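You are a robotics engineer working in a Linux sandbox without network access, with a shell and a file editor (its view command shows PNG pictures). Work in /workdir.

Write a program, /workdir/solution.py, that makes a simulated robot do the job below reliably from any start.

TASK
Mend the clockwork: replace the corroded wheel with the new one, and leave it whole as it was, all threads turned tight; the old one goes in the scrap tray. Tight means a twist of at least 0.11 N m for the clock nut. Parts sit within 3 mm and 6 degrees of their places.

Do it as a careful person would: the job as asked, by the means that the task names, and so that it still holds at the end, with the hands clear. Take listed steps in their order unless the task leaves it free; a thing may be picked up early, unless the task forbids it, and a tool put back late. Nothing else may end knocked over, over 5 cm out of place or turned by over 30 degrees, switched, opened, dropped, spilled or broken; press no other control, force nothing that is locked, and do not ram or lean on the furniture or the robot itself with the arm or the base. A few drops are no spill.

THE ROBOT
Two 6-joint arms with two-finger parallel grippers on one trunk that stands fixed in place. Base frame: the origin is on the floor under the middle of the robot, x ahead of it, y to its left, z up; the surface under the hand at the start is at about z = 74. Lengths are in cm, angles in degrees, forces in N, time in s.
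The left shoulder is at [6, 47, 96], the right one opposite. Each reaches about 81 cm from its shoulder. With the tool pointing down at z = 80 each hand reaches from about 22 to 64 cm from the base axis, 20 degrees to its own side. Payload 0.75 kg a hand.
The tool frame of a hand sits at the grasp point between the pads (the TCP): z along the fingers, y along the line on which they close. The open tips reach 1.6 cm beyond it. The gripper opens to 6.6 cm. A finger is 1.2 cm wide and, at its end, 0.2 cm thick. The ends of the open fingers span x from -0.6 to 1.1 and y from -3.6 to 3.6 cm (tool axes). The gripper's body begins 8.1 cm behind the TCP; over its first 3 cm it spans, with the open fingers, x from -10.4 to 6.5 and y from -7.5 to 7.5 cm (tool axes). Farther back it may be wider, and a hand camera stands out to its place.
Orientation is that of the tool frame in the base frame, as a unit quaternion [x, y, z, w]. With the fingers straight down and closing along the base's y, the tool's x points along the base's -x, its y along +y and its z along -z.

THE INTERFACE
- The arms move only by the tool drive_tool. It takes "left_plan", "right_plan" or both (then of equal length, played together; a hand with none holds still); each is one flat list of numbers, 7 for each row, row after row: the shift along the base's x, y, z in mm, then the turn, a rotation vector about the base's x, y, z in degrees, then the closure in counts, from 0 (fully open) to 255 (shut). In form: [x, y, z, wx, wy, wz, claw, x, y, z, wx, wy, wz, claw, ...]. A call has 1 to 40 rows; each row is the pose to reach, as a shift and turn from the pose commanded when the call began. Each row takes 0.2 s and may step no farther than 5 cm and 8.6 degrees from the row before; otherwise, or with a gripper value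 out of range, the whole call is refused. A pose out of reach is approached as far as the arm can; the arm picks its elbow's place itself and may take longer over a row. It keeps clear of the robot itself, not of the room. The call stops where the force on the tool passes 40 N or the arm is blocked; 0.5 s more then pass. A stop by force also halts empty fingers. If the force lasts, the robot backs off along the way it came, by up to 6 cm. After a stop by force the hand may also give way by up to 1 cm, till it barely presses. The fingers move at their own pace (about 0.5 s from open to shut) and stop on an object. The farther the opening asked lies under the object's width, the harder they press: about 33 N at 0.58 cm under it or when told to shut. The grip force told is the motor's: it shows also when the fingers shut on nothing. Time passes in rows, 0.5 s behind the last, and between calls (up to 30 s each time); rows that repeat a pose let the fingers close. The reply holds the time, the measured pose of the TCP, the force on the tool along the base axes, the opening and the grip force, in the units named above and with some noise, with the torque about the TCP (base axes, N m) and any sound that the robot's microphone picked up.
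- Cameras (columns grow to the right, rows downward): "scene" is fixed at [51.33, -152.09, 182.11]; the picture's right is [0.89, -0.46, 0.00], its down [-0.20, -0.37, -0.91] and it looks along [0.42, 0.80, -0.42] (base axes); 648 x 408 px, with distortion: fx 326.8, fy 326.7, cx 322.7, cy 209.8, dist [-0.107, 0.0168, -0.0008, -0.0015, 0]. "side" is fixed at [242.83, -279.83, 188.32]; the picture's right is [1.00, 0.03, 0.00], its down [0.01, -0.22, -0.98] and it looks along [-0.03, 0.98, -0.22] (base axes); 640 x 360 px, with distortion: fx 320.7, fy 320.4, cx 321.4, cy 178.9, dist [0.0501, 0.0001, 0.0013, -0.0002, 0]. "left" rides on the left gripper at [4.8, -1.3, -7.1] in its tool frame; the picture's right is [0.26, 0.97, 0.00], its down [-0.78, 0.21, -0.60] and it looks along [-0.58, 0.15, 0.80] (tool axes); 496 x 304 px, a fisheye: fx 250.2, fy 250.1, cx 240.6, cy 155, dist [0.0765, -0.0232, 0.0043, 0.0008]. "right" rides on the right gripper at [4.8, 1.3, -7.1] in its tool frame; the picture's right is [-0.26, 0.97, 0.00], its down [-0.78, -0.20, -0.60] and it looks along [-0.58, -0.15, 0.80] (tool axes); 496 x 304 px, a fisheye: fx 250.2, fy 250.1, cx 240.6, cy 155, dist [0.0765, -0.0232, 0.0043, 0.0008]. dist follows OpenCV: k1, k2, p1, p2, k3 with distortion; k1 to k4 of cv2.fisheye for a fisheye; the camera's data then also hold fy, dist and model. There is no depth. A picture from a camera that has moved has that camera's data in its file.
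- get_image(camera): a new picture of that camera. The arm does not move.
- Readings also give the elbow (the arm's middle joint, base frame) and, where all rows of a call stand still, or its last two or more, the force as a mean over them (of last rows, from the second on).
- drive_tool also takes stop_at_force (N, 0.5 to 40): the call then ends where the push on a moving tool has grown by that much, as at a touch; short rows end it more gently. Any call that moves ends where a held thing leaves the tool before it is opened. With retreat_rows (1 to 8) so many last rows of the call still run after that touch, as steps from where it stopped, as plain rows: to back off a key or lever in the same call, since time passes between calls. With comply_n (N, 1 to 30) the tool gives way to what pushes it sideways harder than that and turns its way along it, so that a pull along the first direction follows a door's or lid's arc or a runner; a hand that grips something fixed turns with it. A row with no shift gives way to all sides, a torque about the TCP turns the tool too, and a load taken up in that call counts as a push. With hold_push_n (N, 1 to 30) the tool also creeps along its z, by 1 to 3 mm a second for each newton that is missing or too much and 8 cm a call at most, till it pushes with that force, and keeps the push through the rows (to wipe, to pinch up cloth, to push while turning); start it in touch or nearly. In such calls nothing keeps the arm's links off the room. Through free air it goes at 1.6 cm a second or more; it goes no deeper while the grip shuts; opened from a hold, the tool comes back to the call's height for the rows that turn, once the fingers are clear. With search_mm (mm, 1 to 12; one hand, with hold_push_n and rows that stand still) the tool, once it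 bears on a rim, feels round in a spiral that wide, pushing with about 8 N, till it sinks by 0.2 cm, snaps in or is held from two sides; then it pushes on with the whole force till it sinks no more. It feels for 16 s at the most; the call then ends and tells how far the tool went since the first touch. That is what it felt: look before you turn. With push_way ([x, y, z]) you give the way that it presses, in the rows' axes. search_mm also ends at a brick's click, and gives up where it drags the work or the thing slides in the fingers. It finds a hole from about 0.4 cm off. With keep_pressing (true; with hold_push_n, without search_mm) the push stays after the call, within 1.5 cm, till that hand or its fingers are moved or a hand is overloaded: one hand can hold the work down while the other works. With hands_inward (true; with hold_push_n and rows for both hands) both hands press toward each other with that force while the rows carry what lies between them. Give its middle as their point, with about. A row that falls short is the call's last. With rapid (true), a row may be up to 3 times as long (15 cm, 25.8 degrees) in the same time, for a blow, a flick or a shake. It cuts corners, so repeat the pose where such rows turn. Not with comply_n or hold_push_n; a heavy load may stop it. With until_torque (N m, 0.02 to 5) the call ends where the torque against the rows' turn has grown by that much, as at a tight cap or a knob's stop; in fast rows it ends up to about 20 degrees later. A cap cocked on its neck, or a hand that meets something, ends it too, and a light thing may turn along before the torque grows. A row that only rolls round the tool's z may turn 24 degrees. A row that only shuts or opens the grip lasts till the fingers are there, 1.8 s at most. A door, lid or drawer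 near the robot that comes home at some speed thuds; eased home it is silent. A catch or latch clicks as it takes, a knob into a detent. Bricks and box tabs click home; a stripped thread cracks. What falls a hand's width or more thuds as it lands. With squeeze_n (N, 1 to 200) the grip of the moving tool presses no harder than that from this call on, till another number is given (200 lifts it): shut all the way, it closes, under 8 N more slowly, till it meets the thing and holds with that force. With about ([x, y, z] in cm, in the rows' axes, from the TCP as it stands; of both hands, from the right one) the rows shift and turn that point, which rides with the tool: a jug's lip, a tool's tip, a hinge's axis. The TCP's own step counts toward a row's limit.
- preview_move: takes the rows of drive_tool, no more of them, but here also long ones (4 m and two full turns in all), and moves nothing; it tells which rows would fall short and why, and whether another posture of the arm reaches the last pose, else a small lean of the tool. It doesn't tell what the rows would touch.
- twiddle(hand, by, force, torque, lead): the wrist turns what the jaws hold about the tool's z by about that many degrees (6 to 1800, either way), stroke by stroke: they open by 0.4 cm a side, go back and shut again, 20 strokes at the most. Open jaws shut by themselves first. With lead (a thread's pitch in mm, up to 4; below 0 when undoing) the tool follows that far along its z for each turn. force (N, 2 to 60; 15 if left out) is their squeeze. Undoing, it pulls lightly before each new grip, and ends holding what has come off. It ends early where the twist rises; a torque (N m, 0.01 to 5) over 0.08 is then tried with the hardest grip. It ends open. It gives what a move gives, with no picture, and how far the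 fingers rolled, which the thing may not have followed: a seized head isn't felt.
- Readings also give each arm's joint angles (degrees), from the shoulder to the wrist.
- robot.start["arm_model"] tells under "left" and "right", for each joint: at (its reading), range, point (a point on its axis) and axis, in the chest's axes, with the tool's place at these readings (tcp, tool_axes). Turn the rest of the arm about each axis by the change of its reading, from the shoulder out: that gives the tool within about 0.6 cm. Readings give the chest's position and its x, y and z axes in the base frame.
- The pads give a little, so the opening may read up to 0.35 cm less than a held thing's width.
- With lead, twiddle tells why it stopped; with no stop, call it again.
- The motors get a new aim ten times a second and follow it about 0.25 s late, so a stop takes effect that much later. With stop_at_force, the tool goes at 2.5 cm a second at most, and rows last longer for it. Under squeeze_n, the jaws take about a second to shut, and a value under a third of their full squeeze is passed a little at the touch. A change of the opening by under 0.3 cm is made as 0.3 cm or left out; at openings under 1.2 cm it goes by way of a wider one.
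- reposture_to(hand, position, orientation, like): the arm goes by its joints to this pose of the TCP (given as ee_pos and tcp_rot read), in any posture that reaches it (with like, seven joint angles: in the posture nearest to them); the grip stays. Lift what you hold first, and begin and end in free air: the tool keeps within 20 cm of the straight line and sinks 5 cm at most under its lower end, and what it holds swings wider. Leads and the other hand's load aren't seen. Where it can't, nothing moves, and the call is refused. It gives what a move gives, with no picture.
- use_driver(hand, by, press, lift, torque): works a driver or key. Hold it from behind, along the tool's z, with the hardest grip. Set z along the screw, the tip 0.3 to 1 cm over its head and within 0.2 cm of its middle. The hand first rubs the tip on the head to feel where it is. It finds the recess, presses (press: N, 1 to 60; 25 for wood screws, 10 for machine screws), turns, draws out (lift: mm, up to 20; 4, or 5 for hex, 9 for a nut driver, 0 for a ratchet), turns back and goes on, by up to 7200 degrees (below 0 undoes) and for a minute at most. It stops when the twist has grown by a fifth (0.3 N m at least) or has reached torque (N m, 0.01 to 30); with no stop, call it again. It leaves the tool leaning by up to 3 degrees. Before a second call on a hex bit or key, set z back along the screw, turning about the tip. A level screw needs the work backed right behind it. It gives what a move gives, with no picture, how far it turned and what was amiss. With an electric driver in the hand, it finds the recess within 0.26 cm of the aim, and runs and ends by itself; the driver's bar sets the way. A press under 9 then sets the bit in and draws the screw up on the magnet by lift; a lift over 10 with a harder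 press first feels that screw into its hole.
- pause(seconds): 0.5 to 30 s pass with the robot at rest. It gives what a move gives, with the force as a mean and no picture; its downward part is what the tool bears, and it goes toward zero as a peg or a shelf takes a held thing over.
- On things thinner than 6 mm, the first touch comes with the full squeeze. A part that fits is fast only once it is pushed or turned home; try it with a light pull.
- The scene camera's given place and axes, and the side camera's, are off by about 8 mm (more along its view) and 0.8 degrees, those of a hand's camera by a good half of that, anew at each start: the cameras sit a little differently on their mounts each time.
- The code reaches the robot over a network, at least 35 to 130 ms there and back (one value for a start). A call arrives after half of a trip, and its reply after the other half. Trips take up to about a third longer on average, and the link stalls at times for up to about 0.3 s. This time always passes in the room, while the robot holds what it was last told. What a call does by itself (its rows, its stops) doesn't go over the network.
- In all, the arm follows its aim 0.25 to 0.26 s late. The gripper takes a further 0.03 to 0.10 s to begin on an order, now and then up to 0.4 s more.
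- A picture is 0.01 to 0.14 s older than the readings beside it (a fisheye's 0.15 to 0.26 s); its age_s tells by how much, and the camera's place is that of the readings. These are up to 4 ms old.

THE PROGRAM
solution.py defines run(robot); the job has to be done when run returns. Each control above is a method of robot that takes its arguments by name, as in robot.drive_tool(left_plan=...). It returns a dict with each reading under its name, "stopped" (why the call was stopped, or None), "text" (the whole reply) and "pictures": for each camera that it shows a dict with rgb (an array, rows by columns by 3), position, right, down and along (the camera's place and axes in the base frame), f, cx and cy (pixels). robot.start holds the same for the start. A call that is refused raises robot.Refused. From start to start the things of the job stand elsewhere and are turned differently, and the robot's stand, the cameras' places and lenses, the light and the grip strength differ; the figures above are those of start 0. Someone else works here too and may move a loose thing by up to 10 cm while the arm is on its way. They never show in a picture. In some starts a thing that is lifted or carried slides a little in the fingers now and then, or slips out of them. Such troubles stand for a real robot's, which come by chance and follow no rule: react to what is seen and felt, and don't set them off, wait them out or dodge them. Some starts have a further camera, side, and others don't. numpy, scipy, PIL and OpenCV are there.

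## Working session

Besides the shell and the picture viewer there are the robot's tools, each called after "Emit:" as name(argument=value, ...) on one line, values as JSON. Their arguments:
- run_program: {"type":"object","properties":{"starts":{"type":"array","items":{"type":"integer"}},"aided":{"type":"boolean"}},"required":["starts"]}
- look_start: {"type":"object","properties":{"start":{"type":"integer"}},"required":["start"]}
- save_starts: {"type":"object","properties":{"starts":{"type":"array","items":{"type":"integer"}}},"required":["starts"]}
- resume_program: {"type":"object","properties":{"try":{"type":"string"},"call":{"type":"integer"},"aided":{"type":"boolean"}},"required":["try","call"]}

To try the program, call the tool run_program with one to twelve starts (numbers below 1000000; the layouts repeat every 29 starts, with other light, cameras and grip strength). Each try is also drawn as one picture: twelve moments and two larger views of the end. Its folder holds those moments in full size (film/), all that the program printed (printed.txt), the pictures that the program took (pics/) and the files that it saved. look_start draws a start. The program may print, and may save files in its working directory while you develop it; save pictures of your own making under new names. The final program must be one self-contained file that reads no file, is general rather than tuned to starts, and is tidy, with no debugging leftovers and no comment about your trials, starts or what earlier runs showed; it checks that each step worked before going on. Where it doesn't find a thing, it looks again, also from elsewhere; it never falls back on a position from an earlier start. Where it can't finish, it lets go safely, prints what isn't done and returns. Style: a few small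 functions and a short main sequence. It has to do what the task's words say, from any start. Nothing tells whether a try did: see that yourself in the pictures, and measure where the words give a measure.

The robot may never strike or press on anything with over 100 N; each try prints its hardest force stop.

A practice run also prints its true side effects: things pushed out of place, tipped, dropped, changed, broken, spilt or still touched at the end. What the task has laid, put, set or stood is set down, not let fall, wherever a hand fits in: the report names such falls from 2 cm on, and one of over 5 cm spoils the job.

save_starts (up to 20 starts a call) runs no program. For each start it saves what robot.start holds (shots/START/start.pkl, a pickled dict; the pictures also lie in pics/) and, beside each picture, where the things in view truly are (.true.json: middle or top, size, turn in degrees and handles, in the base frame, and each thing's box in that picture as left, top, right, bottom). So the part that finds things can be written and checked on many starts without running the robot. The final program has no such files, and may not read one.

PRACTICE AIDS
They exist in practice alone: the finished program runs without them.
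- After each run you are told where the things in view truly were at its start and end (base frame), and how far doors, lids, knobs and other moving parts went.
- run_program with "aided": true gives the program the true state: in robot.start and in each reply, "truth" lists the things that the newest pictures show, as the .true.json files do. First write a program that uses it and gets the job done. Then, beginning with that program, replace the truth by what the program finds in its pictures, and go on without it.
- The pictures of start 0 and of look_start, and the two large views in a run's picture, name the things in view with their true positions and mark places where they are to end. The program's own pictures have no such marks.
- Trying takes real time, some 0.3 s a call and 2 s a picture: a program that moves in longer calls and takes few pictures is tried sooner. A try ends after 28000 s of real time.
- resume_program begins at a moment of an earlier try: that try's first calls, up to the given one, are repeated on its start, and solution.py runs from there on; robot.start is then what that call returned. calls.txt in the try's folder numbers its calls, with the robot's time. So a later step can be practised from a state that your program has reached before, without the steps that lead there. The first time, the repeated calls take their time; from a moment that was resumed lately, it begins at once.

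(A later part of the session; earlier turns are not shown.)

```bash
cd /workdir && cat src/c_vision.py src/d_arm.py
```

```text
# ---------------------------------------------------------------- seeing

class View:
    """A picture from a hand's camera, with the place it was taken from."""

    def __init__(self, picture, tool, mount):
        self.lens, self.tool, self.eye = picture, tool, tool @ mount
        self.rgb = picture['rgb'].astype(np.float32)
        self.hidden = np.pad(np.zeros(np.subtract(self.rgb.shape[:2], 6), np.uint8), 3, constant_values=1)

    def pixels(self, points):
        x, y, z = np.moveaxis(apply(inv(self.eye), points), -1, 0)
        radius = np.hypot(x, y) + 1e-9
        angle = np.minimum(np.arctan2(radius, z), 1.4)
        scale = angle * np.polyval([*self.lens['dist'][::-1], 1], angle * angle) / radius
        u, v = self.lens['cx'] + self.lens['f'] * scale * x, self.lens['cy'] + self.lens['fy'] * scale * y
        return np.nan_to_num(np.stack([u, v], -1), nan=-99.0)

    def hide(self, points):
        """Leave out what lies behind the hull of these points."""
        hull = cv2.convexHull(self.pixels(points).round().astype(np.int32))
        cv2.fillConvexPoly(self.hidden, hull, 1)
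        cv2.polylines(self.hidden, [hull], True, 1, 4)

    def shows(self, pixels):
        u, v = np.moveaxis(np.clip(pixels.round().astype(int), 0, np.subtract(self.hidden.shape[::-1], 1)), -1, 0)
        return self.hidden[v, u] == 0

    def colours(self, pixels):
        return cv2.remap(self.rgb, pixels.astype(np.float32), None, cv2.INTER_LINEAR, borderMode=cv2.BORDER_REPLICATE)

    def trace(self, outline, pose, shifts=0.0):
        """Where an outline's points show from here, and their runs in the picture."""
        placed = moved(outline, pose)
        points, runs = placed[:, :3] + shifts, placed[:, 3:6]
        facing = (np.cross(runs, pose[:3, 2]) * (self.eye[:3, 3] - points)).sum(-1) > 0
        points = points - np.where(facing, outline[:, 9], 0)[..., None] * pose[:3, 2]
        pixels = self.pixels(points)
        return points, pixels, (self.pixels(points + 0.1 * runs) - pixels) * 10

    def edges(self, pixels, runs, colour, reach):
        """For each piece of outline its normal, the distance to the best edge, and whether there is one."""
        normals = runs[:, ::-1] * (-1, 1) / (norm(runs, axis=1, keepdims=True) + 1e-9)
        steps = np.arange(-reach - 2, reach + 2.1, 0.5)
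        across = pixels[:, None] + steps[:, None] * normals[:, None]
        profile = np.mean([self.colours(across + part * runs[:, None]) for part in np.linspace(-0.4, 0.4, 5)], 0)
        slope = -2 * gaussian_filter1d((profile * colour[:, None]).sum(-1), 1.4, order=1)
        before, middle, after = slope[:, :-2], slope[:, 1:-1], slope[:, 2:]
        steps = steps[1:-1]
        peaks = (middle >= before) & (middle > after) & (middle > 2.5) & (abs(steps) <= reach)
        best = np.arange(len(pixels)), (peaks * middle * np.exp(-0.5 * (steps / reach) ** 2)).argmax(1)
        fine = 0.25 * (before - after)[best] / np.minimum((before - 2 * middle + after)[best], -1e-6)
        return normals, steps[best[1]] + fine, peaks[best]


def search(view, outline, pose, span, step, yaws=(0,), allowed=None):
    """The best place for an outline within span of a pose, and how well it matches there (1: fully)."""
    grid = np.arange(-span, span + step / 2, step)
    shifts = np.stack(np.meshgrid(grid, grid, 0.0), -1).reshape(-1, 1, 3)
    if allowed:
        shifts = shifts[allowed(pose[:3, 3] + shifts[:, 0])]
    best, best_score = pose, 0.0
    for yaw in yaws if len(shifts) else ():
        _, pixels, runs = view.trace(outline, pose @ turn(z=yaw), shifts)
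        gap = runs[..., ::-1] * (-step, step) / norm(outline[:, 3:6], axis=1, keepdims=True)
        left, right = view.colours(pixels - gap), view.colours(pixels + gap)
        contrast = ((left - right) * outline[:, 6:9]).sum(-1) / ((left + right).mean(-1) / 2 + 20)
        shown = view.shows(pixels - gap) & view.shows(pixels + gap)
        scores = (np.clip(contrast / 0.15, -1, 1) * shown).sum(1) / np.maximum(shown.sum(1), 0.6 * len(outline))
        if scores.max() > best_score:
            best, best_score = shift(*shifts[scores.argmax(), 0]) @ pose @ turn(z=yaw), scores.max()
    return best, best_score


def fit(sights, pose, about, doubt, reaches=(8, 5, 3, 2, 2)):
    """Move a pose till its outlines lie on edges; gives it with the share of the outline that does.

    sights are pairs of a view and an outline. doubt tells how far the pose may be off, in cm along and
    degrees round the axes of the frame `about`.
    """
    def posed(change):
        return about @ shift(*change[:3]) @ turn(*change[3:]) @ inv(about) @ pose

    change, stiffness = np.zeros(6), 1 / np.asarray(doubt, float)
    for reach in reaches:
        rows, shown = [], 0
        for view, outline in sights:
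            points, pixels, runs = view.trace(outline, posed(change))
            normals, offsets, found = view.edges(pixels, runs, outline[:, 6:9], reach)
            local = apply(inv(posed(change)), points)
            slopes = [((view.pixels(apply(posed(change + d), local)) - pixels) * normals).sum(1) / 1e-3
                      for d in 1e-3 * np.eye(6)]
            rows.append(np.column_stack([*slopes, offsets])[found & view.shows(pixels)])
            shown += max(view.shows(pixels).sum(), len(outline) / 6)
        rows, step = np.vstack(rows), np.zeros(6)
        for _ in range(6):
            weights = 1 / np.hypot(1, (rows[:, 6] - rows[:, :6] @ step) / max(0.4, reach / 5))
            system = np.vstack([rows * weights[:, None], np.c_[np.diag(stiffness), -stiffness * change]])
            step = np.linalg.lstsq(system[:, :6], system[:, 6], rcond=None)[0]
        change += step
    return posed(change), (abs(rows[:, 6] - rows[:, :6] @ step) < 1).sum() / shown


def settle(view, part, pose, about, doubt, yaws, reaches=(6, 4, 3, 2, 2)):
    """Fit a part's outline, then find its turn among yaws by its marks and fit both."""
    fitted, share = fit([(view, part.outline)], pose, about, doubt, reaches)
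    if part.marks is None:
        return fitted, share
    turned, score = search(view, part.marks, fitted, 0, 0.13, yaws)
    if score < 0.4:
        return fitted, 0.0
    return fit([(view, np.vstack([part.outline, part.marks]))], turned, about, doubt, (3, 2, 2))
# ---------------------------------------------------------------- moving

JOINTS = [0, 1, 3, 4, 5, 6]                             # the real joints among the seven readings
PLAY = np.array([0.31, 0.8, 0.38, 0.1, 0.1, 0.32])      # how far each joint trails its command, degrees
SPAN = 60.0                                             # usable distance from shoulder to wrist
WRIST = 20.0                                            # from the wrist to the TCP
ROLL = 165.0                                            # usable roll to either side
CUBE = np.mgrid[-1:1:15j, -1:1:15j, -1:1:15j].reshape(3, -1).T


class Arm:
    """One arm, with its measured joint offsets and camera mount, and the play in its joints."""

    def __init__(self, robot, name):
        self.robot, self.name, self.reply = robot, name, robot.start
        self.side = 1 if name == 'left' else -1
        model, chest = robot.start['arm_model'][name], np.array(robot.start['chest position'])
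        self.rest, self.pivots, self.axes = (np.array(model[key], float)[JOINTS] for key in ('at', 'point', 'axis'))
        self.pivots += chest
        self.shoulder = self.pivots[1]
        self.tool = frame(Rotation.from_matrix(np.transpose(model['tool_axes'])).as_matrix(), model['tcp'] + chest)
        right, along = (0.256 * self.side, 0.9667, 0), (-0.577, 0.1525 * self.side, 0.8024)
        axes = Rotation.from_matrix(np.transpose([right, np.cross(along, right), along]))
        self.mount = frame(axes.as_matrix(), (4.75, -1.3 * self.side, -7.1))
        self.offsets, self.slack = np.zeros(6), np.zeros(6)
        self.aim, self.claw = DOWN, 0           # the commanded orientation and closure
        self.load, self.held = None, None       # the part in the fingers, and its pose in the tool's frame

    def read(self, key):
        return self.reply[f'{self.name}_{key}']

    def angles(self):
        return np.array(self.read('joint angles'), float)[JOINTS]

    def reading(self):
        return frame(Rotation.from_quat(self.read('tcp_rot')).as_matrix(), self.read('ee_pos'))

    def kinematics(self, angles, point=(0, 0, 0)):
        """The tool's pose at these angles, and how a point of the tool moves for a degree of each joint."""
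        pose, pivots, axes = np.eye(4), [], []
        for pivot, axis, angle in zip(self.pivots, self.axes, angles - self.rest):
            pivots.append(apply(pose, pivot))
            axes.append(pose[:3, :3] @ axis)
            pose = pose @ shift(*pivot) @ turn(*axis * angle) @ shift(*-pivot)
        pose = pose @ self.tool
        return pose, np.hstack([np.radians(np.cross(axes, apply(pose, point) - pivots)), axes]).T

    def solve(self, goal, angles):
        weights = np.array([1, 1, 1, 0.2, 0.2, 0.2])
        for _ in range(30):
            pose, slopes = self.kinematics(angles)
            system = np.vstack([slopes * weights[:, None], 0.003 * np.eye(6)])
            step = np.linalg.lstsq(system, np.r_[twist(pose, goal) * weights, np.zeros(6)], rcond=None)[0]
            angles = angles + step / max(1, abs(step).max() / 15)
            if abs(step).max() < 0.005:
                break
        return angles

    def corrected(self, angles, reading, offsets):
        return self.kinematics(angles + offsets)[0] @ inv(self.kinematics(angles)[0]) @ reading

    def pose(self):
        return self.corrected(self.angles(), self.reading(), self.offsets)

    def outward(self, position):
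        """The direction from the shoulder to a place."""
        return bearing(np.subtract(position[:2], self.shoulder[:2]))

    def lean(self, positions):
        """How far an upright tool has to lean to reach these places."""
        far = norm(positions[..., :2] - self.shoulder[:2], axis=-1)[..., None]
        high = positions[..., 2:] - self.shoulder[2]
        leans = np.radians(np.arange(0, 45, 0.25))
        beyond = np.hypot(far - WRIST * np.sin(leans), high + WRIST * np.cos(leans)) > SPAN
        return 0.25 * beyond.sum(-1)

    def grasp(self, part, pitch=0.0):
        """The tool's pose in a part's frame."""
        tips = shift(z=part.tips)
        if part is DIAL:    # by its ring, next to six o'clock, the middle of the pads in line with its weight
            tips = turn(z=7.5 * self.side) @ shift(x=-6.42) @ turn(z=-90 * self.side) @ shift(x=0.3) @ tips
        return tips @ turn(y=-pitch) @ shift(z=TIPS) @ DOWN

    def reaches(self, goal):
        return norm(apply(goal, (0, 0, -WRIST)) - self.shoulder) <= SPAN

    def pitch(self, part, pose):
        """How far the tool has to lean forward to lift a part from this pose."""
        return next((k for k in range(45) if self.reaches(shift(z=2) @ pose @ self.grasp(part, k))), 45)

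    def reachable(self, goal, point=(0, 0, 0)):
        """The goal, leaning about a point of the tool as far as the arm's length asks."""
        pivot = apply(goal, point)
        axis = polar(0.25, self.outward(pivot) - 90)
        for _ in range(160):
            if self.reaches(goal):
                break
            goal = shift(*pivot) @ turn(*axis) @ shift(*-pivot) @ goal
        return goal

    def drive(self, rows, **options):
        """Play rows of shift (cm) and turn; tells whether they ran to their end."""
        before = self.angles()
        plan = [float(value) for row in rows for value in (*10 * np.array(row[:3]), *row[3:], self.claw)]
        self.reply = self.robot.drive_tool(**{f'{self.name}_plan': plan}, **options)
        self.aim = turn(*rows[-1][3:]) @ self.aim
        if self.reply['stopped'] or norm(twist(self.aim, self.reading())[3:]) > 5:
            self.aim = self.reading()
        went = self.angles() - before
        self.slack = np.where(abs(went) > 0.25, np.sign(went) * PLAY, self.slack)
        if self.load and self.read('gripper_width') < self.load.width - 0.6:
            part, self.load = self.load, None
            raise Lost(f'the {part.name} slipped out of the fingers')
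        return not self.reply['stopped']

    def move(self, goal, pace=3.5):
        """Go straight to a pose, leading each joint by its play."""
        start = self.solve(self.reading(), self.angles())
        true = start + self.offsets
        seed = true + np.eye(6)[5] * -wrap(heading(goal) - heading(self.pose()))
        end = self.solve(self.kinematics(true)[0] @ inv(self.pose()) @ goal, seed) - self.offsets
        end[5] = np.clip(wrap(end[5]), -ROLL, ROLL)
        way = np.where(abs(end - start) > (0.05, 0.1, 0.1, 0.2, 0.1, 0.15), end - start, 0)
        lead = np.where(way != 0, np.sign(way) * PLAY, self.slack)
        first, last = self.kinematics(start)[0], self.kinematics(start + way)[0]
        count = int(max(norm(twist(first, last)[:3]) / pace, abs(way[0] - way[5]) / 6, abs(way[1:5]).max() / 6)) + 1
        path = [self.kinematics(start + self.slack)[0]]
        for part in np.linspace(0, 1, count + 1)[1:]:
            bow = (first + part * (last - first) - self.kinematics(start + part * way)[0])[:3, 3]
            path.append(shift(*bow) @ self.kinematics(start + lead + part * way)[0])
        path.append(path[-1])
        for begin in range(0, count + 1, 24):
            if not self.drive([twist(path[begin], pose) for pose in path[begin + 1:begin + 25]]):
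                return False
        went = self.solve(self.reading(), self.angles()) - start
        self.slack = np.where(abs(went) > 0.08, np.sign(went) * PLAY, np.clip(lead + way - went, -PLAY, PLAY))
        return True

    def nudge(self, error, point, rolling):
        """One small step: the shift that, through the joints' play, best takes out the error at a point."""
        before = self.angles()
        joints = inv(self.kinematics(before + self.slack)[1])[:, :3]
        slopes = self.kinematics(before + self.offsets, point)[1]
        weights, best = np.array([1, 1, 0.4, 0.02, 0.02, 0.01]), error[:3]
        for spread in (1, 0.25, 0.06):
            shifts = best + spread * CUBE
            leads = self.slack + shifts @ joints.T
            ways = leads - np.clip(leads, -PLAY, PLAY)
            if rolling:
                ways[:, 5] = ways[:, 0] - error[5]
            costs = (((ways @ slopes.T - error) * weights) ** 2).sum(1) + 0.002 * ((shifts - error[:3]) ** 2).sum(1)
            best, lead, way = (values[costs.argmin()] for values in (shifts, leads, ways))
        roll = way[5] + np.sign(way[5]) * PLAY[5] - lead[5] if rolling and abs(way[5]) > 0.08 else 0
        lead[5] += roll
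        self.drive([np.r_[best, roll * self.aim[:3, 2]]])
        went = self.angles() - before
        self.slack = np.where(abs(went) > 0.05, np.sign(went) * PLAY, np.clip(lead, -PLAY, PLAY))

    def error(self, goal, point=(0, 0, 0)):
        return twist(self.pose() @ shift(*point), goal @ shift(*point))

    def servo(self, goal, near=0.1, level=0.25, point=(0, 0, 0), turned=None):
        """Close in on a pose till a point of the tool is near it and level with it, and turned like it."""
        goal = self.reachable(goal, point)
        for attempt in range(15):
            error = self.error(goal, point)
            error[2] *= abs(error[2]) > level
            askew = norm(error[3:]) > (1.8 if attempt < 5 else 4)
            if norm(error[:2]) < near and not error[2] and abs(error[5]) < (turned or 9) and not askew:
                return
            if askew and attempt < 8 or norm(error[:3]) > 1.5:
                self.move(goal)
            else:
                self.nudge(error, point, bool(turned))

    def slide(self, goal, point=(0, 0, 0), force=7.0, free=9.0):
        """Go straight up or down to a goal, unless held back with this force; gives the way that is left.

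        The tool steers for the goal over the first `free` cm, and from there on lets the work guide it.
        """
        way = self.error(goal, point)[2]
        sense = np.sign(way)
        for count in range(int(abs(way) / 0.1) + 8):
            error = self.error(goal, point)
            if sense * error[2] < 0.06 or count and -sense * self.read('ft_force')[2] > force:
                break
            step = np.array([0, 0, sense * min(0.25, abs(error[2])), 0, 0, 0])
            if abs(way - error[2]) < free:
                self.nudge(step + error * (1, 1, 0, 0, 0, 1), point, True)
            else:
                read, true = (self.kinematics(self.angles() + offsets)[1] for offsets in (0, self.offsets))
                self.drive([read @ np.linalg.solve(true, step)])
        return sense * self.error(goal, point)[2]

    def roll(self, angle, rise=0.0, rate=20, **options):
        """Turn about the tool's own axis, clockwise as seen from above."""
        count = int(abs(angle) / rate) + 1
        way = np.r_[0, 0, rise, angle * self.aim[:3, 2]]
        return self.drive([way * min(1, k / count) for k in range(1, count + 2)], **options)

    def grip(self, width, rows=3):
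        self.claw = round(np.interp(width, (0, 1, 1.9, 3.5, 5, 6.6), (255, 220, 180, 120, 60, 0)))
        self.drive([np.zeros(6)] * rows)
        return self.read('gripper_width')

    def picture(self):
        return self.robot.get_image(camera=self.name)['pictures'][self.name]

    def look(self):
        view = View(self.picture(), self.pose(), self.mount)
        for sign in (1, -1):
            view.hide(apply(view.tool, finger_hull(self.read('gripper_width'), sign)))
        if self.load:
            self.see_load(view)
        return view

    def grab(self, part, pose):
        """Shut the fingers on a part that is at this pose; tells whether they hold it."""
        held = inv(self.pose()) @ pose
        if abs(self.grip(0) - part.width) > 0.4:
            return False
        self.load, self.held = part, shift(y=-(held @ self.grasp(part))[1, 3]) @ held
        return True

    def ease(self):
        self.nudge(np.array([0, 0, 0.1, 0, 0, 0]), (0, 0, 0), False)

    def let_go(self):
        """Ease the push, open the fingers a little and lift them clear."""
        part, self.load = self.load, None
        self.ease()
        self.grip(max(self.read('gripper_width'), part.width if part else 0) + 1.5)
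        self.move(shift(z=3) @ self.pose())

    def see_load(self, view):
        """Measure how the part sits in the fingers, then leave it out of the view."""
        part, pose = self.load, view.tool @ self.held
        pads = view.tool @ shift(z=1)
        if part is DIAL:
            pose, share = settle(view, part, pose, pads, (0.5, 0.2, 0.4, 5, 3, 4), np.arange(-12, 12, 0.5),
                                 (16, 12, 8, 5, 3, 2))
        else:
            pose, _ = search(view, part.outline, pose, 0.72, 0.08, allowed=lambda places: abs(
                apply(inv(view.tool), places)[:, 1] - self.held[1, 3]) < 0.12)
            pose, share = settle(view, part, pose, pads, (0.4, 0.06, 0.2, 1, 3, 3), np.arange(-15, 15, 0.5))
        if share > 0.5:
            self.held = inv(view.tool) @ pose
        radii, heights = (4.85, 8.1) if part is DIAL else (0, part.radius), (0, min(part.height, 1.5))
        for angle in range(0, 360, 15):
            sector = [polar(radius, angle + step, z) for radius in radii for step in (0, 15) for z in heights]
            view.hide(apply(view.tool @ self.held, sector))

    def measure_mount(self):
        """Find how the camera sits from its view of the fingers at three openings."""
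        sights = []
        for width in (1.5, 3.5, 6.6):
            edges = finger_edges(self.grip(width, 4), self.side)
            sights.append((View(self.picture(), DOWN, self.mount), edges))
        guesses = [search(*sights[-1], shift(z=z) @ DOWN, 1.2, 0.1)[0] for z in np.arange(-1, 1.1, 0.4)]
        fits = [fit(sights, guess, DOWN @ self.mount, (1, 1, 1, 1.5, 1.5, 1.5), (10, 7, 5, 3, 2, 2))
                for guess in guesses]
        tool, share = max(fits, key=lambda result: result[1])
        if share > 0.55:
            self.mount = inv(tool) @ DOWN @ self.mount
        return share > 0.55
```

```bash
cd /workdir && cat src/e_table.py src/f_bench.py
```

```text
# ---------------------------------------------------------------- the table
# Places on the table are complex numbers here, x + iy.

CELLS = np.arange(10, 85)[:, None] + 1j * np.arange(-75, 76)
TURNS = np.exp(1j * np.radians(np.arange(0, 360, 15)))
BODY = np.array([x + 1j * y for x in (-6.5, -2, 2, 6, 10.4) for y in (-7.5, 0, 7.5)])   # the gripper from above


def spot_of(pose):
    return pose[0, 3] + 1j * pose[1, 3]


def points_at(spots, z=TABLE):
    return np.stack(np.broadcast_arrays(np.real(spots), np.imag(spots), z), -1)


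def cells_in(pose, x, y):
    return (abs(apply(inv(pose), points_at(CELLS))[..., :2]) < (x, y)).all(-1)


def wood_cells(view, clock):
    """The cells that show the colour of the table round the clock."""
    pixels = view.pixels(points_at(CELLS))
    red, green, blue = np.moveaxis(cv2.GaussianBlur(view.colours(pixels), (0, 0), 0.6), -1, 0)
    warmth, shown = (red - blue) / (red + blue + 20), view.shows(pixels)
    away = CELLS - spot_of(clock)
    sample = shown & (abs(abs(away) - 23) < 7) & (abs(away.real) < 13)
    if sample.sum() < 30:
        return np.zeros_like(shown)
    return shown & (warmth > np.median(warmth[sample]) - 0.065) & (green < 1.5 * np.median(green[sample]))


def distance_to(cells, spots):
    """How far places are from a set of cells (below zero inside it)."""
    field = distance_transform_edt(~cells) - distance_transform_edt(cells)
    spots = spots - CELLS[0, 0]
    return map_coordinates(field, [spots.real, spots.imag], order=1, mode='nearest') - 0.5


class Table:
    """Where the table is bare, and where the loose things lie or are to be put."""

    def __init__(self, clock):
        self.clock, self.places = clock, {}
        self.wood = np.zeros(CELLS.shape, bool)

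    def standing(self):
        """The cells behind the clock that are neither bare nor the tray: things stand there."""
        tray = cells_in(self.places[TRAY], 8, 7) if TRAY in self.places else False
        return binary_opening(~(self.wood | tray) & (CELLS.real > self.clock[0, 3] + 12), np.ones((3, 5)))

    def apart(self, spots, but):
        """How far places are from the clock and from the loose things other than those named."""
        gaps = [distance_to(cells_in(self.clock, 11.5, 11.5), spots)]
        for part, pose in self.places.items():
            if part not in but:
                gaps += [abs(spots - complex(*apply(pose, (x, 0, 0))[:2])) - part.radius
                         for x in np.linspace(0, part.blade, 3)]
        return np.min(gaps, 0)

    def awkwardness(self, arm, part, spots):
        """For each place and turn of a part, how badly a hand gets at it."""
        grasp = arm.grasp(part) @ DOWN
        tcp, ahead = spots[:, None] + TURNS * spot_of(grasp), TURNS * np.exp(1j * np.radians(heading(grasp)))
        tall = self.standing() | (abs(CELLS - spot_of(self.clock)) < (9 if part.tips < 0.5 else 2)) | (CELLS.real < 16)
        room = distance_to(tall, tcp[..., None] + ahead[:, None] * BODY).min(-1)
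        outward = tcp - complex(*arm.shoulder[:2])
        roll = np.degrees(abs(np.angle(ahead / outward)))
        lean = arm.lean(points_at(tcp, TABLE + 3)) + arm.lean(points_at(spots, TABLE + 4))[:, None]
        cramped = np.maximum(0, 1.5 - room) + np.maximum(0, 25 - tcp.real) + np.maximum(0, 27 - abs(outward))
        return 10 * cramped + lean * (0.3 + lean / 20 + roll / 30) + roll / 60 + 100 * (roll > 140)

    def facing(self, arm, part, pose):
        """A round part's pose, turned the way in which a hand gets at it best."""
        best = self.awkwardness(arm, part, np.array([spot_of(pose)]))[0].argmin()
        return shift(*pose[:3, 3]) @ turn(z=np.degrees(np.angle(TURNS[best])))

    def free_place(self, part, arms):
        """The best bare place for a part within the reach of these arms."""
        spots = CELLS[self.wood & (CELLS.real < self.clock[0, 3] + 14)]
        body = spots[:, None, None] + TURNS[:, None] * np.linspace(0, part.blade, 3)
        gap = np.minimum(self.apart(body, [part]), distance_to(self.standing(), body)) - part.radius
        gap = np.minimum(gap, distance_to(~self.wood, body) - min(part.radius, 4.5)).min(-1)
        spots, gap = spots[gap.max(1) > 0.5], gap[gap.max(1) > 0.5]
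        if not len(spots):
            raise Trouble(f'there is no room for the {part.name}')
        cost = 6 * np.maximum(0, 2.8 - gap) + 0.1 * abs(spots - spot_of(self.clock))[:, None]
        cost += 0.3 * np.maximum(0, spots.real - self.clock[0, 3] - 3)[:, None]
        for arm in arms:
            awkward = self.awkwardness(arm, part, spots)
            cost += awkward.min(1, keepdims=True) if part.marks is None else awkward
        where, way = np.unravel_index(cost.argmin(), cost.shape)
        return flat(points_at(spots[where]), np.degrees(np.angle(TURNS[way])))
# ---------------------------------------------------------------- finding things

# Places of the tool for measuring an arm against the clock: ahead, to the left and up from it, and turned by.
FAR_VIEWS = ((-10, 0, 26, 0), (-17, 0, 19, 0), (-12, 10, 22, -35), (-12, -10, 22, 35))
NEAR_VIEWS = ((-3, 0, 20, -70), (-3, 0, 20, 70), (-3, 0, 20, 0))
MIDDLE = shift(z=9)
LOOKOUTS = ((45, 33), (28, 14), (28, 35))   # where each hand looks over its half of the table


def unshaded(outline, eye, radius, z):
    """The part of an outline that a level disc about the z axis does not hide from the eye."""
    points = outline[:, :3]
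    crossing = points + (eye - points) * (z - points[:, 2:]) / (eye[2] - points[:, 2:])
    return outline[norm(crossing[:, :2], axis=1) > radius]


def levelled(clock):
    return flat(apply(clock @ MIDDLE, (0, 0, 0)), heading(clock))


def raised(pose):
    return shift(z=max(0, CARRY - pose[2, 3])) @ pose


class Bench:
    """The two arms and all that they have seen of the table."""

    def __init__(self, robot):
        self.arms = [Arm(robot, 'left'), Arm(robot, 'right')]
        self.clock, self.dial = None, shift(z=8.8)
        self.sightings, self.table, self.busy = [], None, None
        self.worker, self.helper = self.arms

    def travel(self, arm, goal):
        """Go to a pose, by way of the carrying height if it is far, with the other arm out of the way."""
        if self.busy not in (arm, None):
            self.rest(self.busy)
        self.busy, here = arm, arm.pose()
        way = twist(here, goal)
        for pose in [raised(here), raised(goal), goal] if norm(way[:2]) > 3 or norm(way[3:]) > 25 else [goal]:
            if not (arm.move(arm.reachable(pose)) or arm.move(arm.reachable(pose))):
                raise Trouble(f'the {arm.name} arm was stopped on its way')

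    def overlook(self, arm, x, y):
        self.travel(arm, flat((x, y * arm.side)) @ shift(z=28) @ DOWN)

    def rest(self, arm):
        self.overlook(arm, 28, 35)
        self.busy = None

    def clock_outline(self, view):
        if self.dial is None:
            return PLATE
        eye = apply(inv(self.clock), view.eye[:3, 3])
        plate = unshaded(unshaded(PLATE, eye, 8.3, 9.7), eye, 8.3, 8.8)
        return np.vstack([plate, moved(np.vstack([DIAL.outline, DIAL.marks]), self.dial)])

    def find_clock(self, arm):
        """Look for the dial from above, then for how the clock is turned."""
        face = moved(DIAL.outline, self.dial)
        for place in ((36, 4), (36, -12), (28, -4), (44, 16), (44, -24)):
            self.overlook(arm, *place)
            view = arm.look()
            clock, score = search(view, face[::4], flat(view.tool[:3, 3] + (8, 0, 0)), 22, 0.5)
            if score < 0.6:
                continue
            clock, _ = fit([(view, face)], clock, clock @ MIDDLE, (2, 2, 2, 3, 3, 0.01), (10, 8, 5, 3, 2))
            marks = np.vstack([PLATE[:120:3], moved(DIAL.marks, self.dial)])
            clock, score = search(view, marks, clock, 0, 0.2, range(360))
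            if score > 0.5:
                self.clock = levelled(clock)
                return
        raise Trouble('the clock was not found')

    def calibrate(self, arm, viewpoints):
        """Look at the clock from several places; fit its place and all joint offsets to what is seen."""
        for ahead, left, up, yaw in viewpoints:
            middle = self.clock[:3, 3]
            short = max(0, norm((middle - arm.shoulder)[:2]) - 58)
            lean = np.degrees(np.arctan2(short, up))
            place = flat(middle, arm.outward(middle)) @ shift(ahead - short, left, up)
            self.travel(arm, place @ turn(y=-lean) @ turn(z=yaw) @ DOWN)
            view = arm.look()
            outline = self.clock_outline(view)
            clock, _ = search(view, outline[::5], self.clock, 6, 0.4, (-6, -3, 0, 3, 6))
            clock, share = fit([(view, outline)], clock, clock @ MIDDLE, (2, 2, 2, 4, 4, 4), (10, 8, 5, 3, 2, 2))
            if share > 0.5:
                self.sightings.append((arm, arm.angles(), arm.reading(), inv(view.tool) @ clock @ MIDDLE))
                self.adjust()
        if sum(sighting[0] is arm for sighting in self.sightings) < 2:
            raise Trouble(f'the {arm.name} hand does not see the clock')

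    def adjust(self):
        def misses(guess):
            middle, offsets = flat(guess, guess[2]) @ MIDDLE, dict(zip(self.arms, guess[3:].reshape(2, 6)))
            errors = [twist(middle, arm.corrected(angles, reading, offsets[arm]) @ seen)
                      for arm, angles, reading, seen in self.sightings]
            return np.r_[np.ravel(np.divide(errors, (0.07, 0.07, 0.07, 0.25, 0.25, 0.2))), guess[3:] / 2]

        guess = np.r_[self.clock[:2, 3], heading(self.clock), self.arms[0].offsets, self.arms[1].offsets]
        guess = least_squares(misses, guess, loss='soft_l1').x
        self.clock = flat(guess, guess[2])
        self.arms[0].offsets, self.arms[1].offsets = guess[3:].reshape(2, 6)

    def measure_arms(self):
        """Calibrate both arms on the clock and give the work to the one that reaches it better."""
        for arm in self.arms:
            if not (arm.measure_mount() or arm.move(shift(x=6) @ arm.pose()) and arm.measure_mount()):
                raise Trouble(f'the {arm.name} camera does not show its fingers')
            self.rest(arm)
        self.find_clock(self.arms[0])
        for arm in self.arms:
            self.calibrate(arm, FAR_VIEWS)
        self.worker, self.helper = sorted(self.arms, key=lambda arm: norm(self.clock[:3, 3] - arm.shoulder))
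        self.calibrate(self.worker, NEAR_VIEWS)
        self.table = Table(self.clock)

    def see_clock(self, arm):
        """Measure the load and the clock from where the hand is; tells whether the clock is where it was."""
        view, before = arm.look(), levelled(self.clock)
        clock, share = fit([(view, self.clock_outline(view))], before, before @ MIDDLE, (0.5, 0.5, 0.1, 0.15, 0.15, 2))
        if share > 0.5:
            self.clock = clock
        return share > 0.5

    def sight(self, view, part, around, span, step):
        """Search a view for a loose thing; gives how well it matches, and its pose."""
        others = [spot_of(pose) for other, pose in self.table.places.items() if other.radius < 2 and other is not part]

        def allowed(points):
            spots = points[:, 0] + 1j * points[:, 1]
            return (abs(spots - spot_of(self.clock)) > 11) & (abs(spots[:, None] - others) > 1.5).all(1)

        yaws = range(0, 180, 15) if part is TRAY else (0,)
        pose, score = search(view, part.outline, around, span, step, yaws, allowed)
        if score < 0.7:
            return 0, around
        pose, share = settle(view, part, pose, pose, (1, 1, 0.1, 0.2, 0.2, 10), np.arange(0, 360, 0.75))
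        return (score, pose) if share > 0.5 else (0, around)

    def survey(self, parts):
        """Look over the whole table for where it is bare and where these things lie."""
        scores = dict.fromkeys(parts, 0.78)
        for arm in self.worker, self.helper:
            for place in LOOKOUTS:
                self.overlook(arm, *place)
                view = arm.look()
                self.table.wood |= wood_cells(view, self.clock)
                for part in parts:
                    step = np.clip(part.radius / 6, 0.25, 1)
                    score, pose = self.sight(view, part, flat(view.tool[:3, 3] + (14, 0, 0)), 26, step)
                    if score > scores[part]:
                        scores[part], self.table.places[part] = score, pose
        for part in parts:
            if scores[part] == 0.78:
                raise Trouble(f'the {part.name} was not found')

    def see_tray(self, arm):
        """Look at the tray from beside it, where the load does not hide it; gives the middle of its floor."""
        tray = self.table.places[TRAY]
        self.travel(arm, shift(-9, np.copysign(14, 30 * arm.side - tray[1, 3])) @ raised(flat(tray[:2, 3])) @ DOWN)
        score, self.table.places[TRAY] = self.sight(arm.look(), TRAY, tray, 12, 0.75)
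        if not score:
            self.survey([TRAY])
        return self.table.places[TRAY] @ shift(z=0.4)

    def plan(self):
        """Find the tray and the new wheel, and choose a place for each part that comes off."""
        self.survey([TRAY, NEW_WHEEL])
        for part in DIAL, OLD_WHEEL, MINUTE_HAND, HOUR_HAND, NUT:
            self.table.places[part] = self.table.free_place(part, self.arms if part is OLD_WHEEL else [self.worker])
```

```bash
cd /workdir && cat src/g_work.py; cat solution.py; cat dev.py; cat lg.sh; cat dv.py; cat ed.py; cat build.sh
```

```text
# ---------------------------------------------------------------- the work

class Mender(Bench):
    """Takes parts off the clock and puts them on."""

    def seat(self, arm, part):
        """A part's pose on the clock; a round one is turned the way in which the hand gets at it."""
        seat = self.clock @ shift(*part.seat)
        if part.marks is not None:
            return seat
        ahead = arm.outward(seat[:3, 3]) - heading(seat)
        if any(part.seat[:2]):      # beside the arbor: face it, or face away from it
            ahead = min(bearing(part.seat), bearing(part.seat) - 180, key=lambda way: abs(wrap(way - ahead)))
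        return seat @ turn(z=ahead)

    def hover(self, arm, part, height):
        """Hold the tool over a part's seat, its foot at this height, and look; gives the tool's pose at the seat."""
        for _ in range(3):
            pitch = arm.pitch(part, self.seat(arm, part)) if any(part.seat[:2]) else 0
            grasp = arm.grasp(part, pitch)
            self.travel(arm, shift(z=height - part.seat[2]) @ self.seat(arm, part) @ grasp)
            if self.see_clock(arm):
                return self.seat(arm, part) @ grasp
            self.find_clock(arm)
        raise Trouble('the clock does not show from close by')

    def locate(self, arm, part, pitch=0):
        """Hover over a loose part and measure where it lies; gives the tool's pose for taking it."""
        for _ in range(4):
            place = self.table.places[part]
            place = place if part.marks is not None else self.table.facing(arm, part, place)
            grasp = arm.grasp(part, max(pitch, arm.pitch(part, place)))
            self.travel(arm, shift(z=4) @ place @ grasp)
            score, pose = self.sight(arm.look(), part, place, 3, np.clip(part.radius / 12, 0.12, 0.25))
            if not score:
                self.survey([part])
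                continue
            self.table.places[part] = pose
            if norm(twist(place @ grasp, pose @ grasp)[:2]) < 1.5:
                return pose @ grasp
        raise Trouble(f'the {part.name} does not show from close by')

    def pick(self, arm, part, pitch=0):
        """Take a part from the table and measure how it sits in the fingers."""
        for _ in range(3):
            goal = self.locate(arm, part, pitch)
            arm.grip(part.width + 1.6)
            arm.servo(shift(z=1) @ goal, near=0.2)
            if part is DIAL:        # it is heavy: feel for the table, to hold it by its whole height
                arm.slide(shift(z=-0.5) @ goal, force=5)
                arm.ease()
            else:
                arm.slide(goal)
            if arm.grab(part, self.table.places[part]):
                arm.move(shift(z=4) @ goal)
                arm.look()
                return
            arm.let_go()
        raise Trouble(f'the {part.name} could not be taken')

    def put(self, arm, place):
        """Set the part in the fingers down on the table."""
        part = arm.load
        place = place if part.marks is not None else self.table.facing(arm, part, place)
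        goal = arm.reachable(place @ inv(arm.held), arm.held[:3, 3])
        self.travel(arm, shift(z=4) @ goal)
        arm.move(shift(z=1.2) @ goal)
        arm.slide(shift(z=-0.6) @ goal)
        arm.let_go()
        self.table.places[part] = place

    def screw(self, sense, strokes, turned=0):
        """Turn the nut by strokes of the wrist, following its thread."""
        arm = self.worker
        for stroke in range(strokes):
            arm.grip(NUT.width + 1.4)
            arm.roll(-sense * ROLL - arm.angles()[5])
            goal = self.clock @ shift(*NUT.seat) @ shift(z=-0.5 + 0.073 * (turned - sense * stroke))
            arm.servo(goal @ turn(z=heading(arm.pose() @ DOWN) - heading(goal)) @ arm.grasp(NUT), 0.1, 0.15)
            if abs(arm.grip(0) - NUT.width) > 0.4:
                raise Trouble('the fingers missed the nut')
            arm.roll(sense * ROLL - arm.angles()[5], rise=-sense * 0.073)
        arm.grip(NUT.width + 1.4)

    def lift_off(self, arm, part, force=9):
        """Take hold of a part on the clock and draw it off; tells whether it came."""
        goal = shift(z=-0.5 * (part is DIAL)) @ self.hover(arm, part, 13)
        arm.grip(part.width + 1.5)
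        arm.servo(shift(z=1) @ goal, near=0.15)
        arm.slide(goal)
        if arm.grab(part, self.seat(arm, part)):
            if part is DIAL:        # held at one side it sags, which would jam it on its pins
                arm.move(arm.pose() @ shift(z=1) @ turn(x=-4 * arm.side) @ shift(z=-1))
            start = arm.pose()
            if arm.slide(shift(z=part.entry + 0.8) @ start, force=force, free=0.2) < 0.1:
                return True
            arm.slide(start, free=0.2)
        arm.let_go()
        return False

    def take_off(self, arm, part):
        for force in [11] * 8 if part is DIAL else (10, 20, 30):
            if self.lift_off(arm, part, force):
                self.dial = None if part is DIAL else self.dial
                return
        raise Trouble(f'the {part.name} does not come off')

    def unscrew(self):
        self.hover(self.worker, NUT, 13)
        for turned, strokes in (0, 7), (7, 2), (7, 2):
            self.screw(-1, strokes, turned)
            if self.lift_off(self.worker, NUT):
                return
        raise Trouble('the nut does not come off')

    def lay_aside(self, part):
        if part is NUT:
            self.unscrew()
        else:
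            self.take_off(self.worker, part)
        self.put(self.worker, self.table.places[DIAL if part is HOUR_WHEEL else part])
        self.locate(self.worker, part)

    def aim(self, arm, rise, near):
        """Hold the load over its seat by so much; gives the tool's pose at the seat and the load's foot."""
        part, foot = arm.load, arm.held[:3, 3]
        goal = self.seat(arm, part) @ inv(arm.held)
        if norm(arm.error(shift(z=rise) @ goal)[:3]) > 1.5:
            self.travel(arm, shift(z=rise) @ goal)
        arm.servo(shift(z=rise) @ goal, near, 0.25, foot, 0.3 if part is DIAL else 1.5)
        return goal, foot

    def mount(self, arm):
        """Put the part in the fingers on its post."""
        part = arm.load
        self.aim(arm, 15 - part.seat[2], 0.3)
        for _ in range(6):
            self.see_clock(arm)
            self.aim(arm, part.entry + 0.8, 0.12)
            self.see_clock(arm)
            goal, foot = self.aim(arm, part.entry + 0.5, 0.06)
            arm.slide(shift(z=-0.3) @ goal, foot, free=0.5)
            self.see_clock(arm)
            rim = [polar(part.radius * (part is DIAL), angle) for angle in (0, 125, 235)]
            gaps = apply(inv(self.seat(arm, part)) @ arm.pose() @ arm.held, rim)
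            print('GAPS', *(gaps - rim))
            if gaps[:, 2].max() < 0.4:
                arm.let_go()
                del self.table.places[part]
                return
            arm.slide(shift(z=part.entry + 0.8) @ goal, foot, 11, free=0.2)
        raise Trouble(f'the {part.name} does not go on')

    def porter(self, wheel, place):
        """The arm that best reaches both a wheel's post and a place, and the pitch it needs for that."""
        pitches = {arm: max(arm.pitch(wheel, pose) for pose in (self.seat(arm, wheel), self.table.facing(arm, wheel, place)))
                   for arm in (self.worker, self.helper)}
        return min(pitches.items(), key=lambda item: item[1])

    def carry(self, wheel, place):
        """Pick up a wheel that is bound for a place, with the arm that best reaches both; gives that arm."""
        pitches = {arm: max(arm.pitch(wheel, self.table.facing(arm, wheel, pose)) for pose in (self.table.places[wheel], place))
                   for arm in (self.worker, self.helper)}
        arm, pitch = min(pitches.items(), key=lambda item: item[1])
        self.pick(arm, wheel, pitch)
        return arm

    def scrap(self):
        """Take the corroded wheel to the tray, from hand to hand by way of the table if need be."""
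        arm, pitch = self.porter(OLD_WHEEL, self.table.places[TRAY])
        self.take_off(arm if pitch <= 10 else self.worker, OLD_WHEEL)
        if pitch > 10:
            self.put(self.worker, self.table.places[OLD_WHEEL])
        for _ in range(3):
            if not arm.load:
                arm = self.carry(OLD_WHEEL, self.table.places[TRAY])
            self.put(arm, self.see_tray(arm))
            self.locate(arm, OLD_WHEEL)
            if (abs((inv(self.see_tray(arm)) @ self.table.places[OLD_WHEEL])[:2, 3]) < (3.3, 2.3)).all():
                return
        raise Trouble('the corroded wheel is not in the tray')

    def fit_wheel(self):
        """Bring the new wheel to its post, from hand to hand by way of the table if need be."""
        for _ in range(2):
            if self.porter(NEW_WHEEL, self.table.places[NEW_WHEEL])[1] > 10:
                place = self.table.free_place(NEW_WHEEL, self.arms)
                self.put(self.carry(NEW_WHEEL, place), place)
        arm, pitch = self.porter(NEW_WHEEL, self.table.places[NEW_WHEEL])
        self.pick(arm, NEW_WHEEL, pitch)
        self.mount(arm)

    def put_back(self, part):
        self.pick(self.worker, part)
        self.mount(self.worker)
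        if part is DIAL:
            self.dial = shift(*DIAL.seat)
import sys; sys.path.insert(0,'/workdir')
from dev import *
nm=lambda p:p.name.replace(' ','_')
S=[('arms',lambda b:b.measure_arms()),('plan',lambda b:b.plan())]
S+=[('off_'+nm(p),lambda b,p=p:b.lay_aside(p)) for p in (NUT,MINUTE_HAND,HOUR_HAND,DIAL,HOUR_WHEEL)]
S+=[('scrap',lambda b:b.scrap()),('wheel',lambda b:b.fit_wheel())]
S+=[('on_'+nm(p),lambda b,p=p:b.put_back(p)) for p in (HOUR_WHEEL,DIAL,HOUR_HAND,MINUTE_HAND,NUT)]
def run(robot): staged(robot,S)
"""development harness: records pictures, fits, states"""
import re,sys,pickle,glob,time,copy,numpy as np,cv2
import job
from job import *
np.set_printoptions(suppress=True,linewidth=200,precision=2)
class Proxy:
    def __init__(s,robot): s.r=robot; s.start=robot.start; s.n=0; s.truth={}; s.Refused=robot.Refused; s.clock=robot.start['clock']; s.calls=0; s.trace=None; s.told={}; s.last=robot.start; s.note(robot.start)
    def note(s,rep):
        for t in rep.get('truth') or []:
            if 'centre' in t: s.truth[t['name']]=t
    def __getattr__(s,k):
        f=getattr(s.r,k)
        def g(**kw):
            rep=f(**kw); s.calls+=1; s.clock=rep.get('clock',s.clock)
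            if k=='get_image': s.truth={}; s.note(rep)
            else:
                s.last=rep
                if s.trace is not None: s.trace.append(rep)
                x=[l for l in rep['text'].split('\n') if not l.startswith(('left_','right_','chest','head','clock','truth')) and 'joints allow' not in l and 'stops so far' not in l]
                if x: print('   >>',k,' | '.join(x)[:500])
            return rep
        return g
P=[None]; B=[None]
def caller(n=2):
    f=sys._getframe(n); out=[]
    while f and len(out)<3:
        if f.f_code.co_filename.endswith('job.py'): out.append(f.f_code.co_name)
        f=f.f_back
    return '<'.join(out)
def tru(name):
    t=P[0].truth.get(name)
    return t and f"{t['centre']} yaw {t.get('yaw',0)+90:.0f} tilt {t.get('tilt')} z {t.get('foot_top_z')}"
def install():
    look,fit0,search0,servo0,pic0=Arm.look,job.fit,job.search,Arm.servo,Arm.picture
    def picture(a):
        p=pic0(a); n=P[0].n; P[0].n+=1; p['n']=n
        ok,png=cv2.imencode('.png',p['rgb'])
        d=dict(pic={k:v for k,v in p.items() if k!='rgb'},png=png,cam=a.name,tag=caller(),tool=a.pose(),mount=a.mount,width=a.read('gripper_width'),truth=P[0].truth,angles=a.angles(),reading=a.reading(),t=P[0].clock,
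               clock=B[0].clock,dial=getattr(B[0],'dial',None),load=a.load and a.load.name,held=getattr(a,'held',None))
        pickle.dump(d,open(f'snap_{n:03d}.pkl','wb'))
        old=P[0].told
        for k,t in P[0].truth.items():
            x=tru(k)
            if old.get(k)!=x and (k in PARTS or 'clock' in k): print(f'      truth {k} {x}'); old[k]=x
        return p
    def fit(sights,pose,about,*a,**k):
        T,sh=fit0(sights,pose,about,*a,**k); c=inv(pose)@about; n=sights[0][0].lens.get('n')
        print(f'  [{n}] fit {caller()} share {sh:.2f} at',T[:3,3],f'yaw {heading(T):.1f} tilt {np.degrees(np.arccos(min(1,abs(T[2,2])))):.1f} moved',twist(pose@c,T@c))
        pickle.dump((caller(),n,sights[0][1],pose,T,sights[0][0].hidden.astype(bool).tobytes() and np.packbits(sights[0][0].hidden)),open('fits.pkl','ab'))
        return T,sh
    def search(view,outline,pose,*a,**k):
        T,sc=search0(view,outline,pose,*a,**k)
        print(f"  [{view.lens.get('n')}] search {caller()} score {sc:.2f} at",T[:3,3],f'yaw {heading(T):.0f}'); return T,sc
    def servo(a,goal,*r,**k):
        n=P[0].calls; ok=servo0(a,goal,*r,**k); pt=shift(*k.get('point',r[2] if len(r)>2 else (0,0,0)))
        print(f'    servo {caller()} {P[0].calls-n} calls ok {ok} err',twist(a.pose()@pt,goal@pt)); return ok
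    slide0,grip0,roll0=Arm.slide,Arm.grip,Arm.roll
    def slide(a,goal,*r,**k):
        n=P[0].calls; P[0].trace=tr=[]; left=slide0(a,goal,*r,**k); P[0].trace=None; pt=shift(*k.get('point',r[0] if r else (0,0,0)))
        print(f'    slide {caller()} {P[0].calls-n} calls left {left:.2f} err',twist(a.pose()@pt,goal@pt),'z/F',' '.join(f"{x[a.name+'_ee_pos'][2]-tr[0][a.name+'_ee_pos'][2]:.2f}/{x[a.name+'_ft_force'][2]:.0f}" for x in tr)); return left
    def grip(a,w,*r,**k):
        o=grip0(a,w,*r,**k)
        if w==0: print(f'    grip {caller()} {o} {a.read("grip_force")} N at',a.pose()[:3,3],'F',a.read('ft_force'))
        return o
    def roll(a,angle,*r,**k):
        o=roll0(a,angle,*r,**k); print(f'    roll {angle:.0f} -> q6 {a.angles()[5]} at',a.pose()[:3,3],'F',a.read('ft_force'),'T',a.read('wrist_torque'),a.read('gripper_width')); return o
    Arm.picture,job.fit,job.search,Arm.servo,Arm.slide,Arm.grip,Arm.roll=picture,fit,search,servo,slide,grip,roll
def save(b,name):
    a=b.arms[0]; 
    for x in b.arms: x.robot=None
    reps=[x.reply for x in b.arms]
    for x in b.arms: x.reply={k:v for k,v in x.reply.items() if k!='pictures'}
    key=f"{P[0].last['clock']}_{P[0].last['left_ee_pos']}_{P[0].last['right_ee_pos']}".replace(' ','')
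    pickle.dump((name,key,b),open(f'state_{name}.pkl','wb'))
    for x in b.arms: x.robot=P[0]
    print(f'=== STATE {name} t={P[0].last["clock"]} calls {P[0].calls}')
def begin(robot):
    install(); P[0]=p=Proxy(robot)
    if 'arm_model' in robot.start and robot.start['clock']==0:
        B[0]=Mender(p); return B[0],None
    s=robot.start; key=f"{s['clock']}_{s['left_ee_pos']}_{s['right_ee_pos']}".replace(' ','')
    for f in sorted(glob.glob('/workdir/runs/*/state_*.pkl'))[::-1]:
        try: name,k,b=pickle.load(open(f,'rb'))
        except Exception: continue
        nums=lambda t:np.array(re.findall(r'-?[0-9.]+',t),float)
        if abs(nums(k)-nums(key)).max()<0.11:
            print('resumed',f)
            for x in b.arms: x.robot=p; x.reply=s
            B[0]=b; return b,name
    raise RuntimeError('no state '+key)
def load(f):
    d=pickle.load(open(f,'rb')); d['pic']['rgb']=cv2.imdecode(d['png'],1); return d
def view_of(d):
    v=View(d['pic'],d['tool'],d['mount'])
    for sg in (1,-1): v.hide(apply(v.tool,finger_hull(d['width'],sg)))
    return v
PARTS={p.name:p for p in vars(job).values() if isinstance(p,Part)}
def part_named(n): return PARTS[n]
Part.__reduce__=lambda s:(part_named,(s.name,))

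import contextlib,traceback
def staged(robot,stages,until=None):
    """runs the named stages from the resumed one on, logging to log.txt"""
    t0=time.time()
    with open('log.txt','w',buffering=1) as f, contextlib.redirect_stdout(f):
        b,name=begin(robot); names=[n for n,_ in stages]; done=name; err=''
        try:
            for n,fn in stages[names.index(name)+1 if name else 0:]:
                fn(b); save(b,n); done=n
                if n==until: break
        except Exception as e:
            traceback.print_exc(file=f); err=repr(e)
    print('done',done,err,'calls',P[0].calls,'pics',P[0].n,'real',round(time.time()-t0))
#!/bin/sh
# lg.sh RUN [from-state] [to-state]
f=$(ls -d runs/$(printf %03d $(expr ${1%%_*} + 0))_start${1#*_} 2>/dev/null || ls -d runs/$(printf %03d $(expr $1 + 0))_* | head -1)
if [ -n "$2" ]; then sed -n "/STATE $2/,/STATE ${3:-zzzz}/p" $f/log.txt; else cat $f/log.txt; fi | sed -E 's/<[a-z_<]*//; s/ +/ /g; s/\[ /[/g; s/ ok None//; s/ \]/]/g' | cut -c1-${W:-200} | grep -v "^ File\|\^\^"
"""dv.py RUN cols scale n...  draws the fits of those pictures (n or n:k for k-th fit)"""
import sys,pickle,glob
from dev import *
from mont import mont
def fits(run):
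    out=[]
    try:
        with open(f'{run}/fits.pkl','rb') as f:
            while True: out.append(pickle.load(f))
    except (EOFError,FileNotFoundError): pass
    return out
def draw(v,outline,T,im,sc,col=(0,0,255),hid=None):
    _,px,_=v.trace(outline,T)
    ok=v.shows(px) if hid is None else ~hid[np.clip(px[:,1].round().astype(int),0,303),np.clip(px[:,0].round().astype(int),0,495)]
    for p,o in zip(px,ok):
        if o: cv2.circle(im,tuple(int(x) for x in ((p+.5)*sc-.5)*16),int(10+3*sc),col,-1,cv2.LINE_AA,4)
def runof(r): return r if '/' in r else (glob.glob(f'/workdir/runs/{int(r.split("_")[0]):03d}_start{r.split("_")[1]}') if '_' in r else glob.glob(f'/workdir/runs/{int(r):03d}_*'))[0]
if __name__=='__main__':
    run=runof(sys.argv[1]); cols=int(sys.argv[2]); sc=float(sys.argv[3]); F=fits(run); ims=[]; labs=[]; crop='c' in sys.argv; plain='p' in sys.argv
    for a in sys.argv[4:]:
        if a in 'cp': continue
        for n in (range(int(a.split('-')[0]),int(a.split('-')[1])+1) if '-' in a else [int(a)]):
            d=load(f'{run}/snap_{n:03d}.pkl'); v=view_of(d); im=cv2.resize(d['pic']['rgb'][...,::-1],None,fx=sc,fy=sc,interpolation=cv2.INTER_CUBIC)
            last={}
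            for f in F:
                if f[1]==n and 'mount' not in f[0]: last[f[0]]=f
            if not plain:
              for f,col in zip(last.values(),((0,0,255),(255,0,255),(0,255,0),(255,255,0))): draw(v,f[2],f[4],im,sc,col,np.unpackbits(f[5]).reshape(304,496)>0)
            if crop: im=im[:int(220*sc),int(130*sc):int(350*sc)]
            ims.append(im); labs.append(f"{n} {d['tag'].split('<',1)[-1]}")
    mont(ims,'/workdir/v/m1.png',cols,1,labs)
import re
def sub(f,a,b):
    f='/workdir/src/'+f if '/' not in f and f[1]=='_' else f
    s=open(f).read(); assert a in s,(f,a); open(f,'w').write(s.replace(a,b,1))
def redef(f,name,new):
    """replace a method or function"""
    f='/workdir/src/'+f; s=open(f).read()
    m=re.search(r'^( *)def '+name+r'\(.*?(?=^\1(?:def |class |@)|^\S|\Z)',s,re.S|re.M); assert m,name
    tail=re.search(r'\n*$',m.group(0)).group(0)
    open(f,'w').write(s[:m.start()]+(new.strip('\n')+tail if new else '')+s[m.end():])
#!/bin/sh
cd /workdir; python3 - <<'P'
import glob
open('job.py','w').write('\n\n'.join(open(f).read() for f in sorted(glob.glob('src/*.py'))))
P
```

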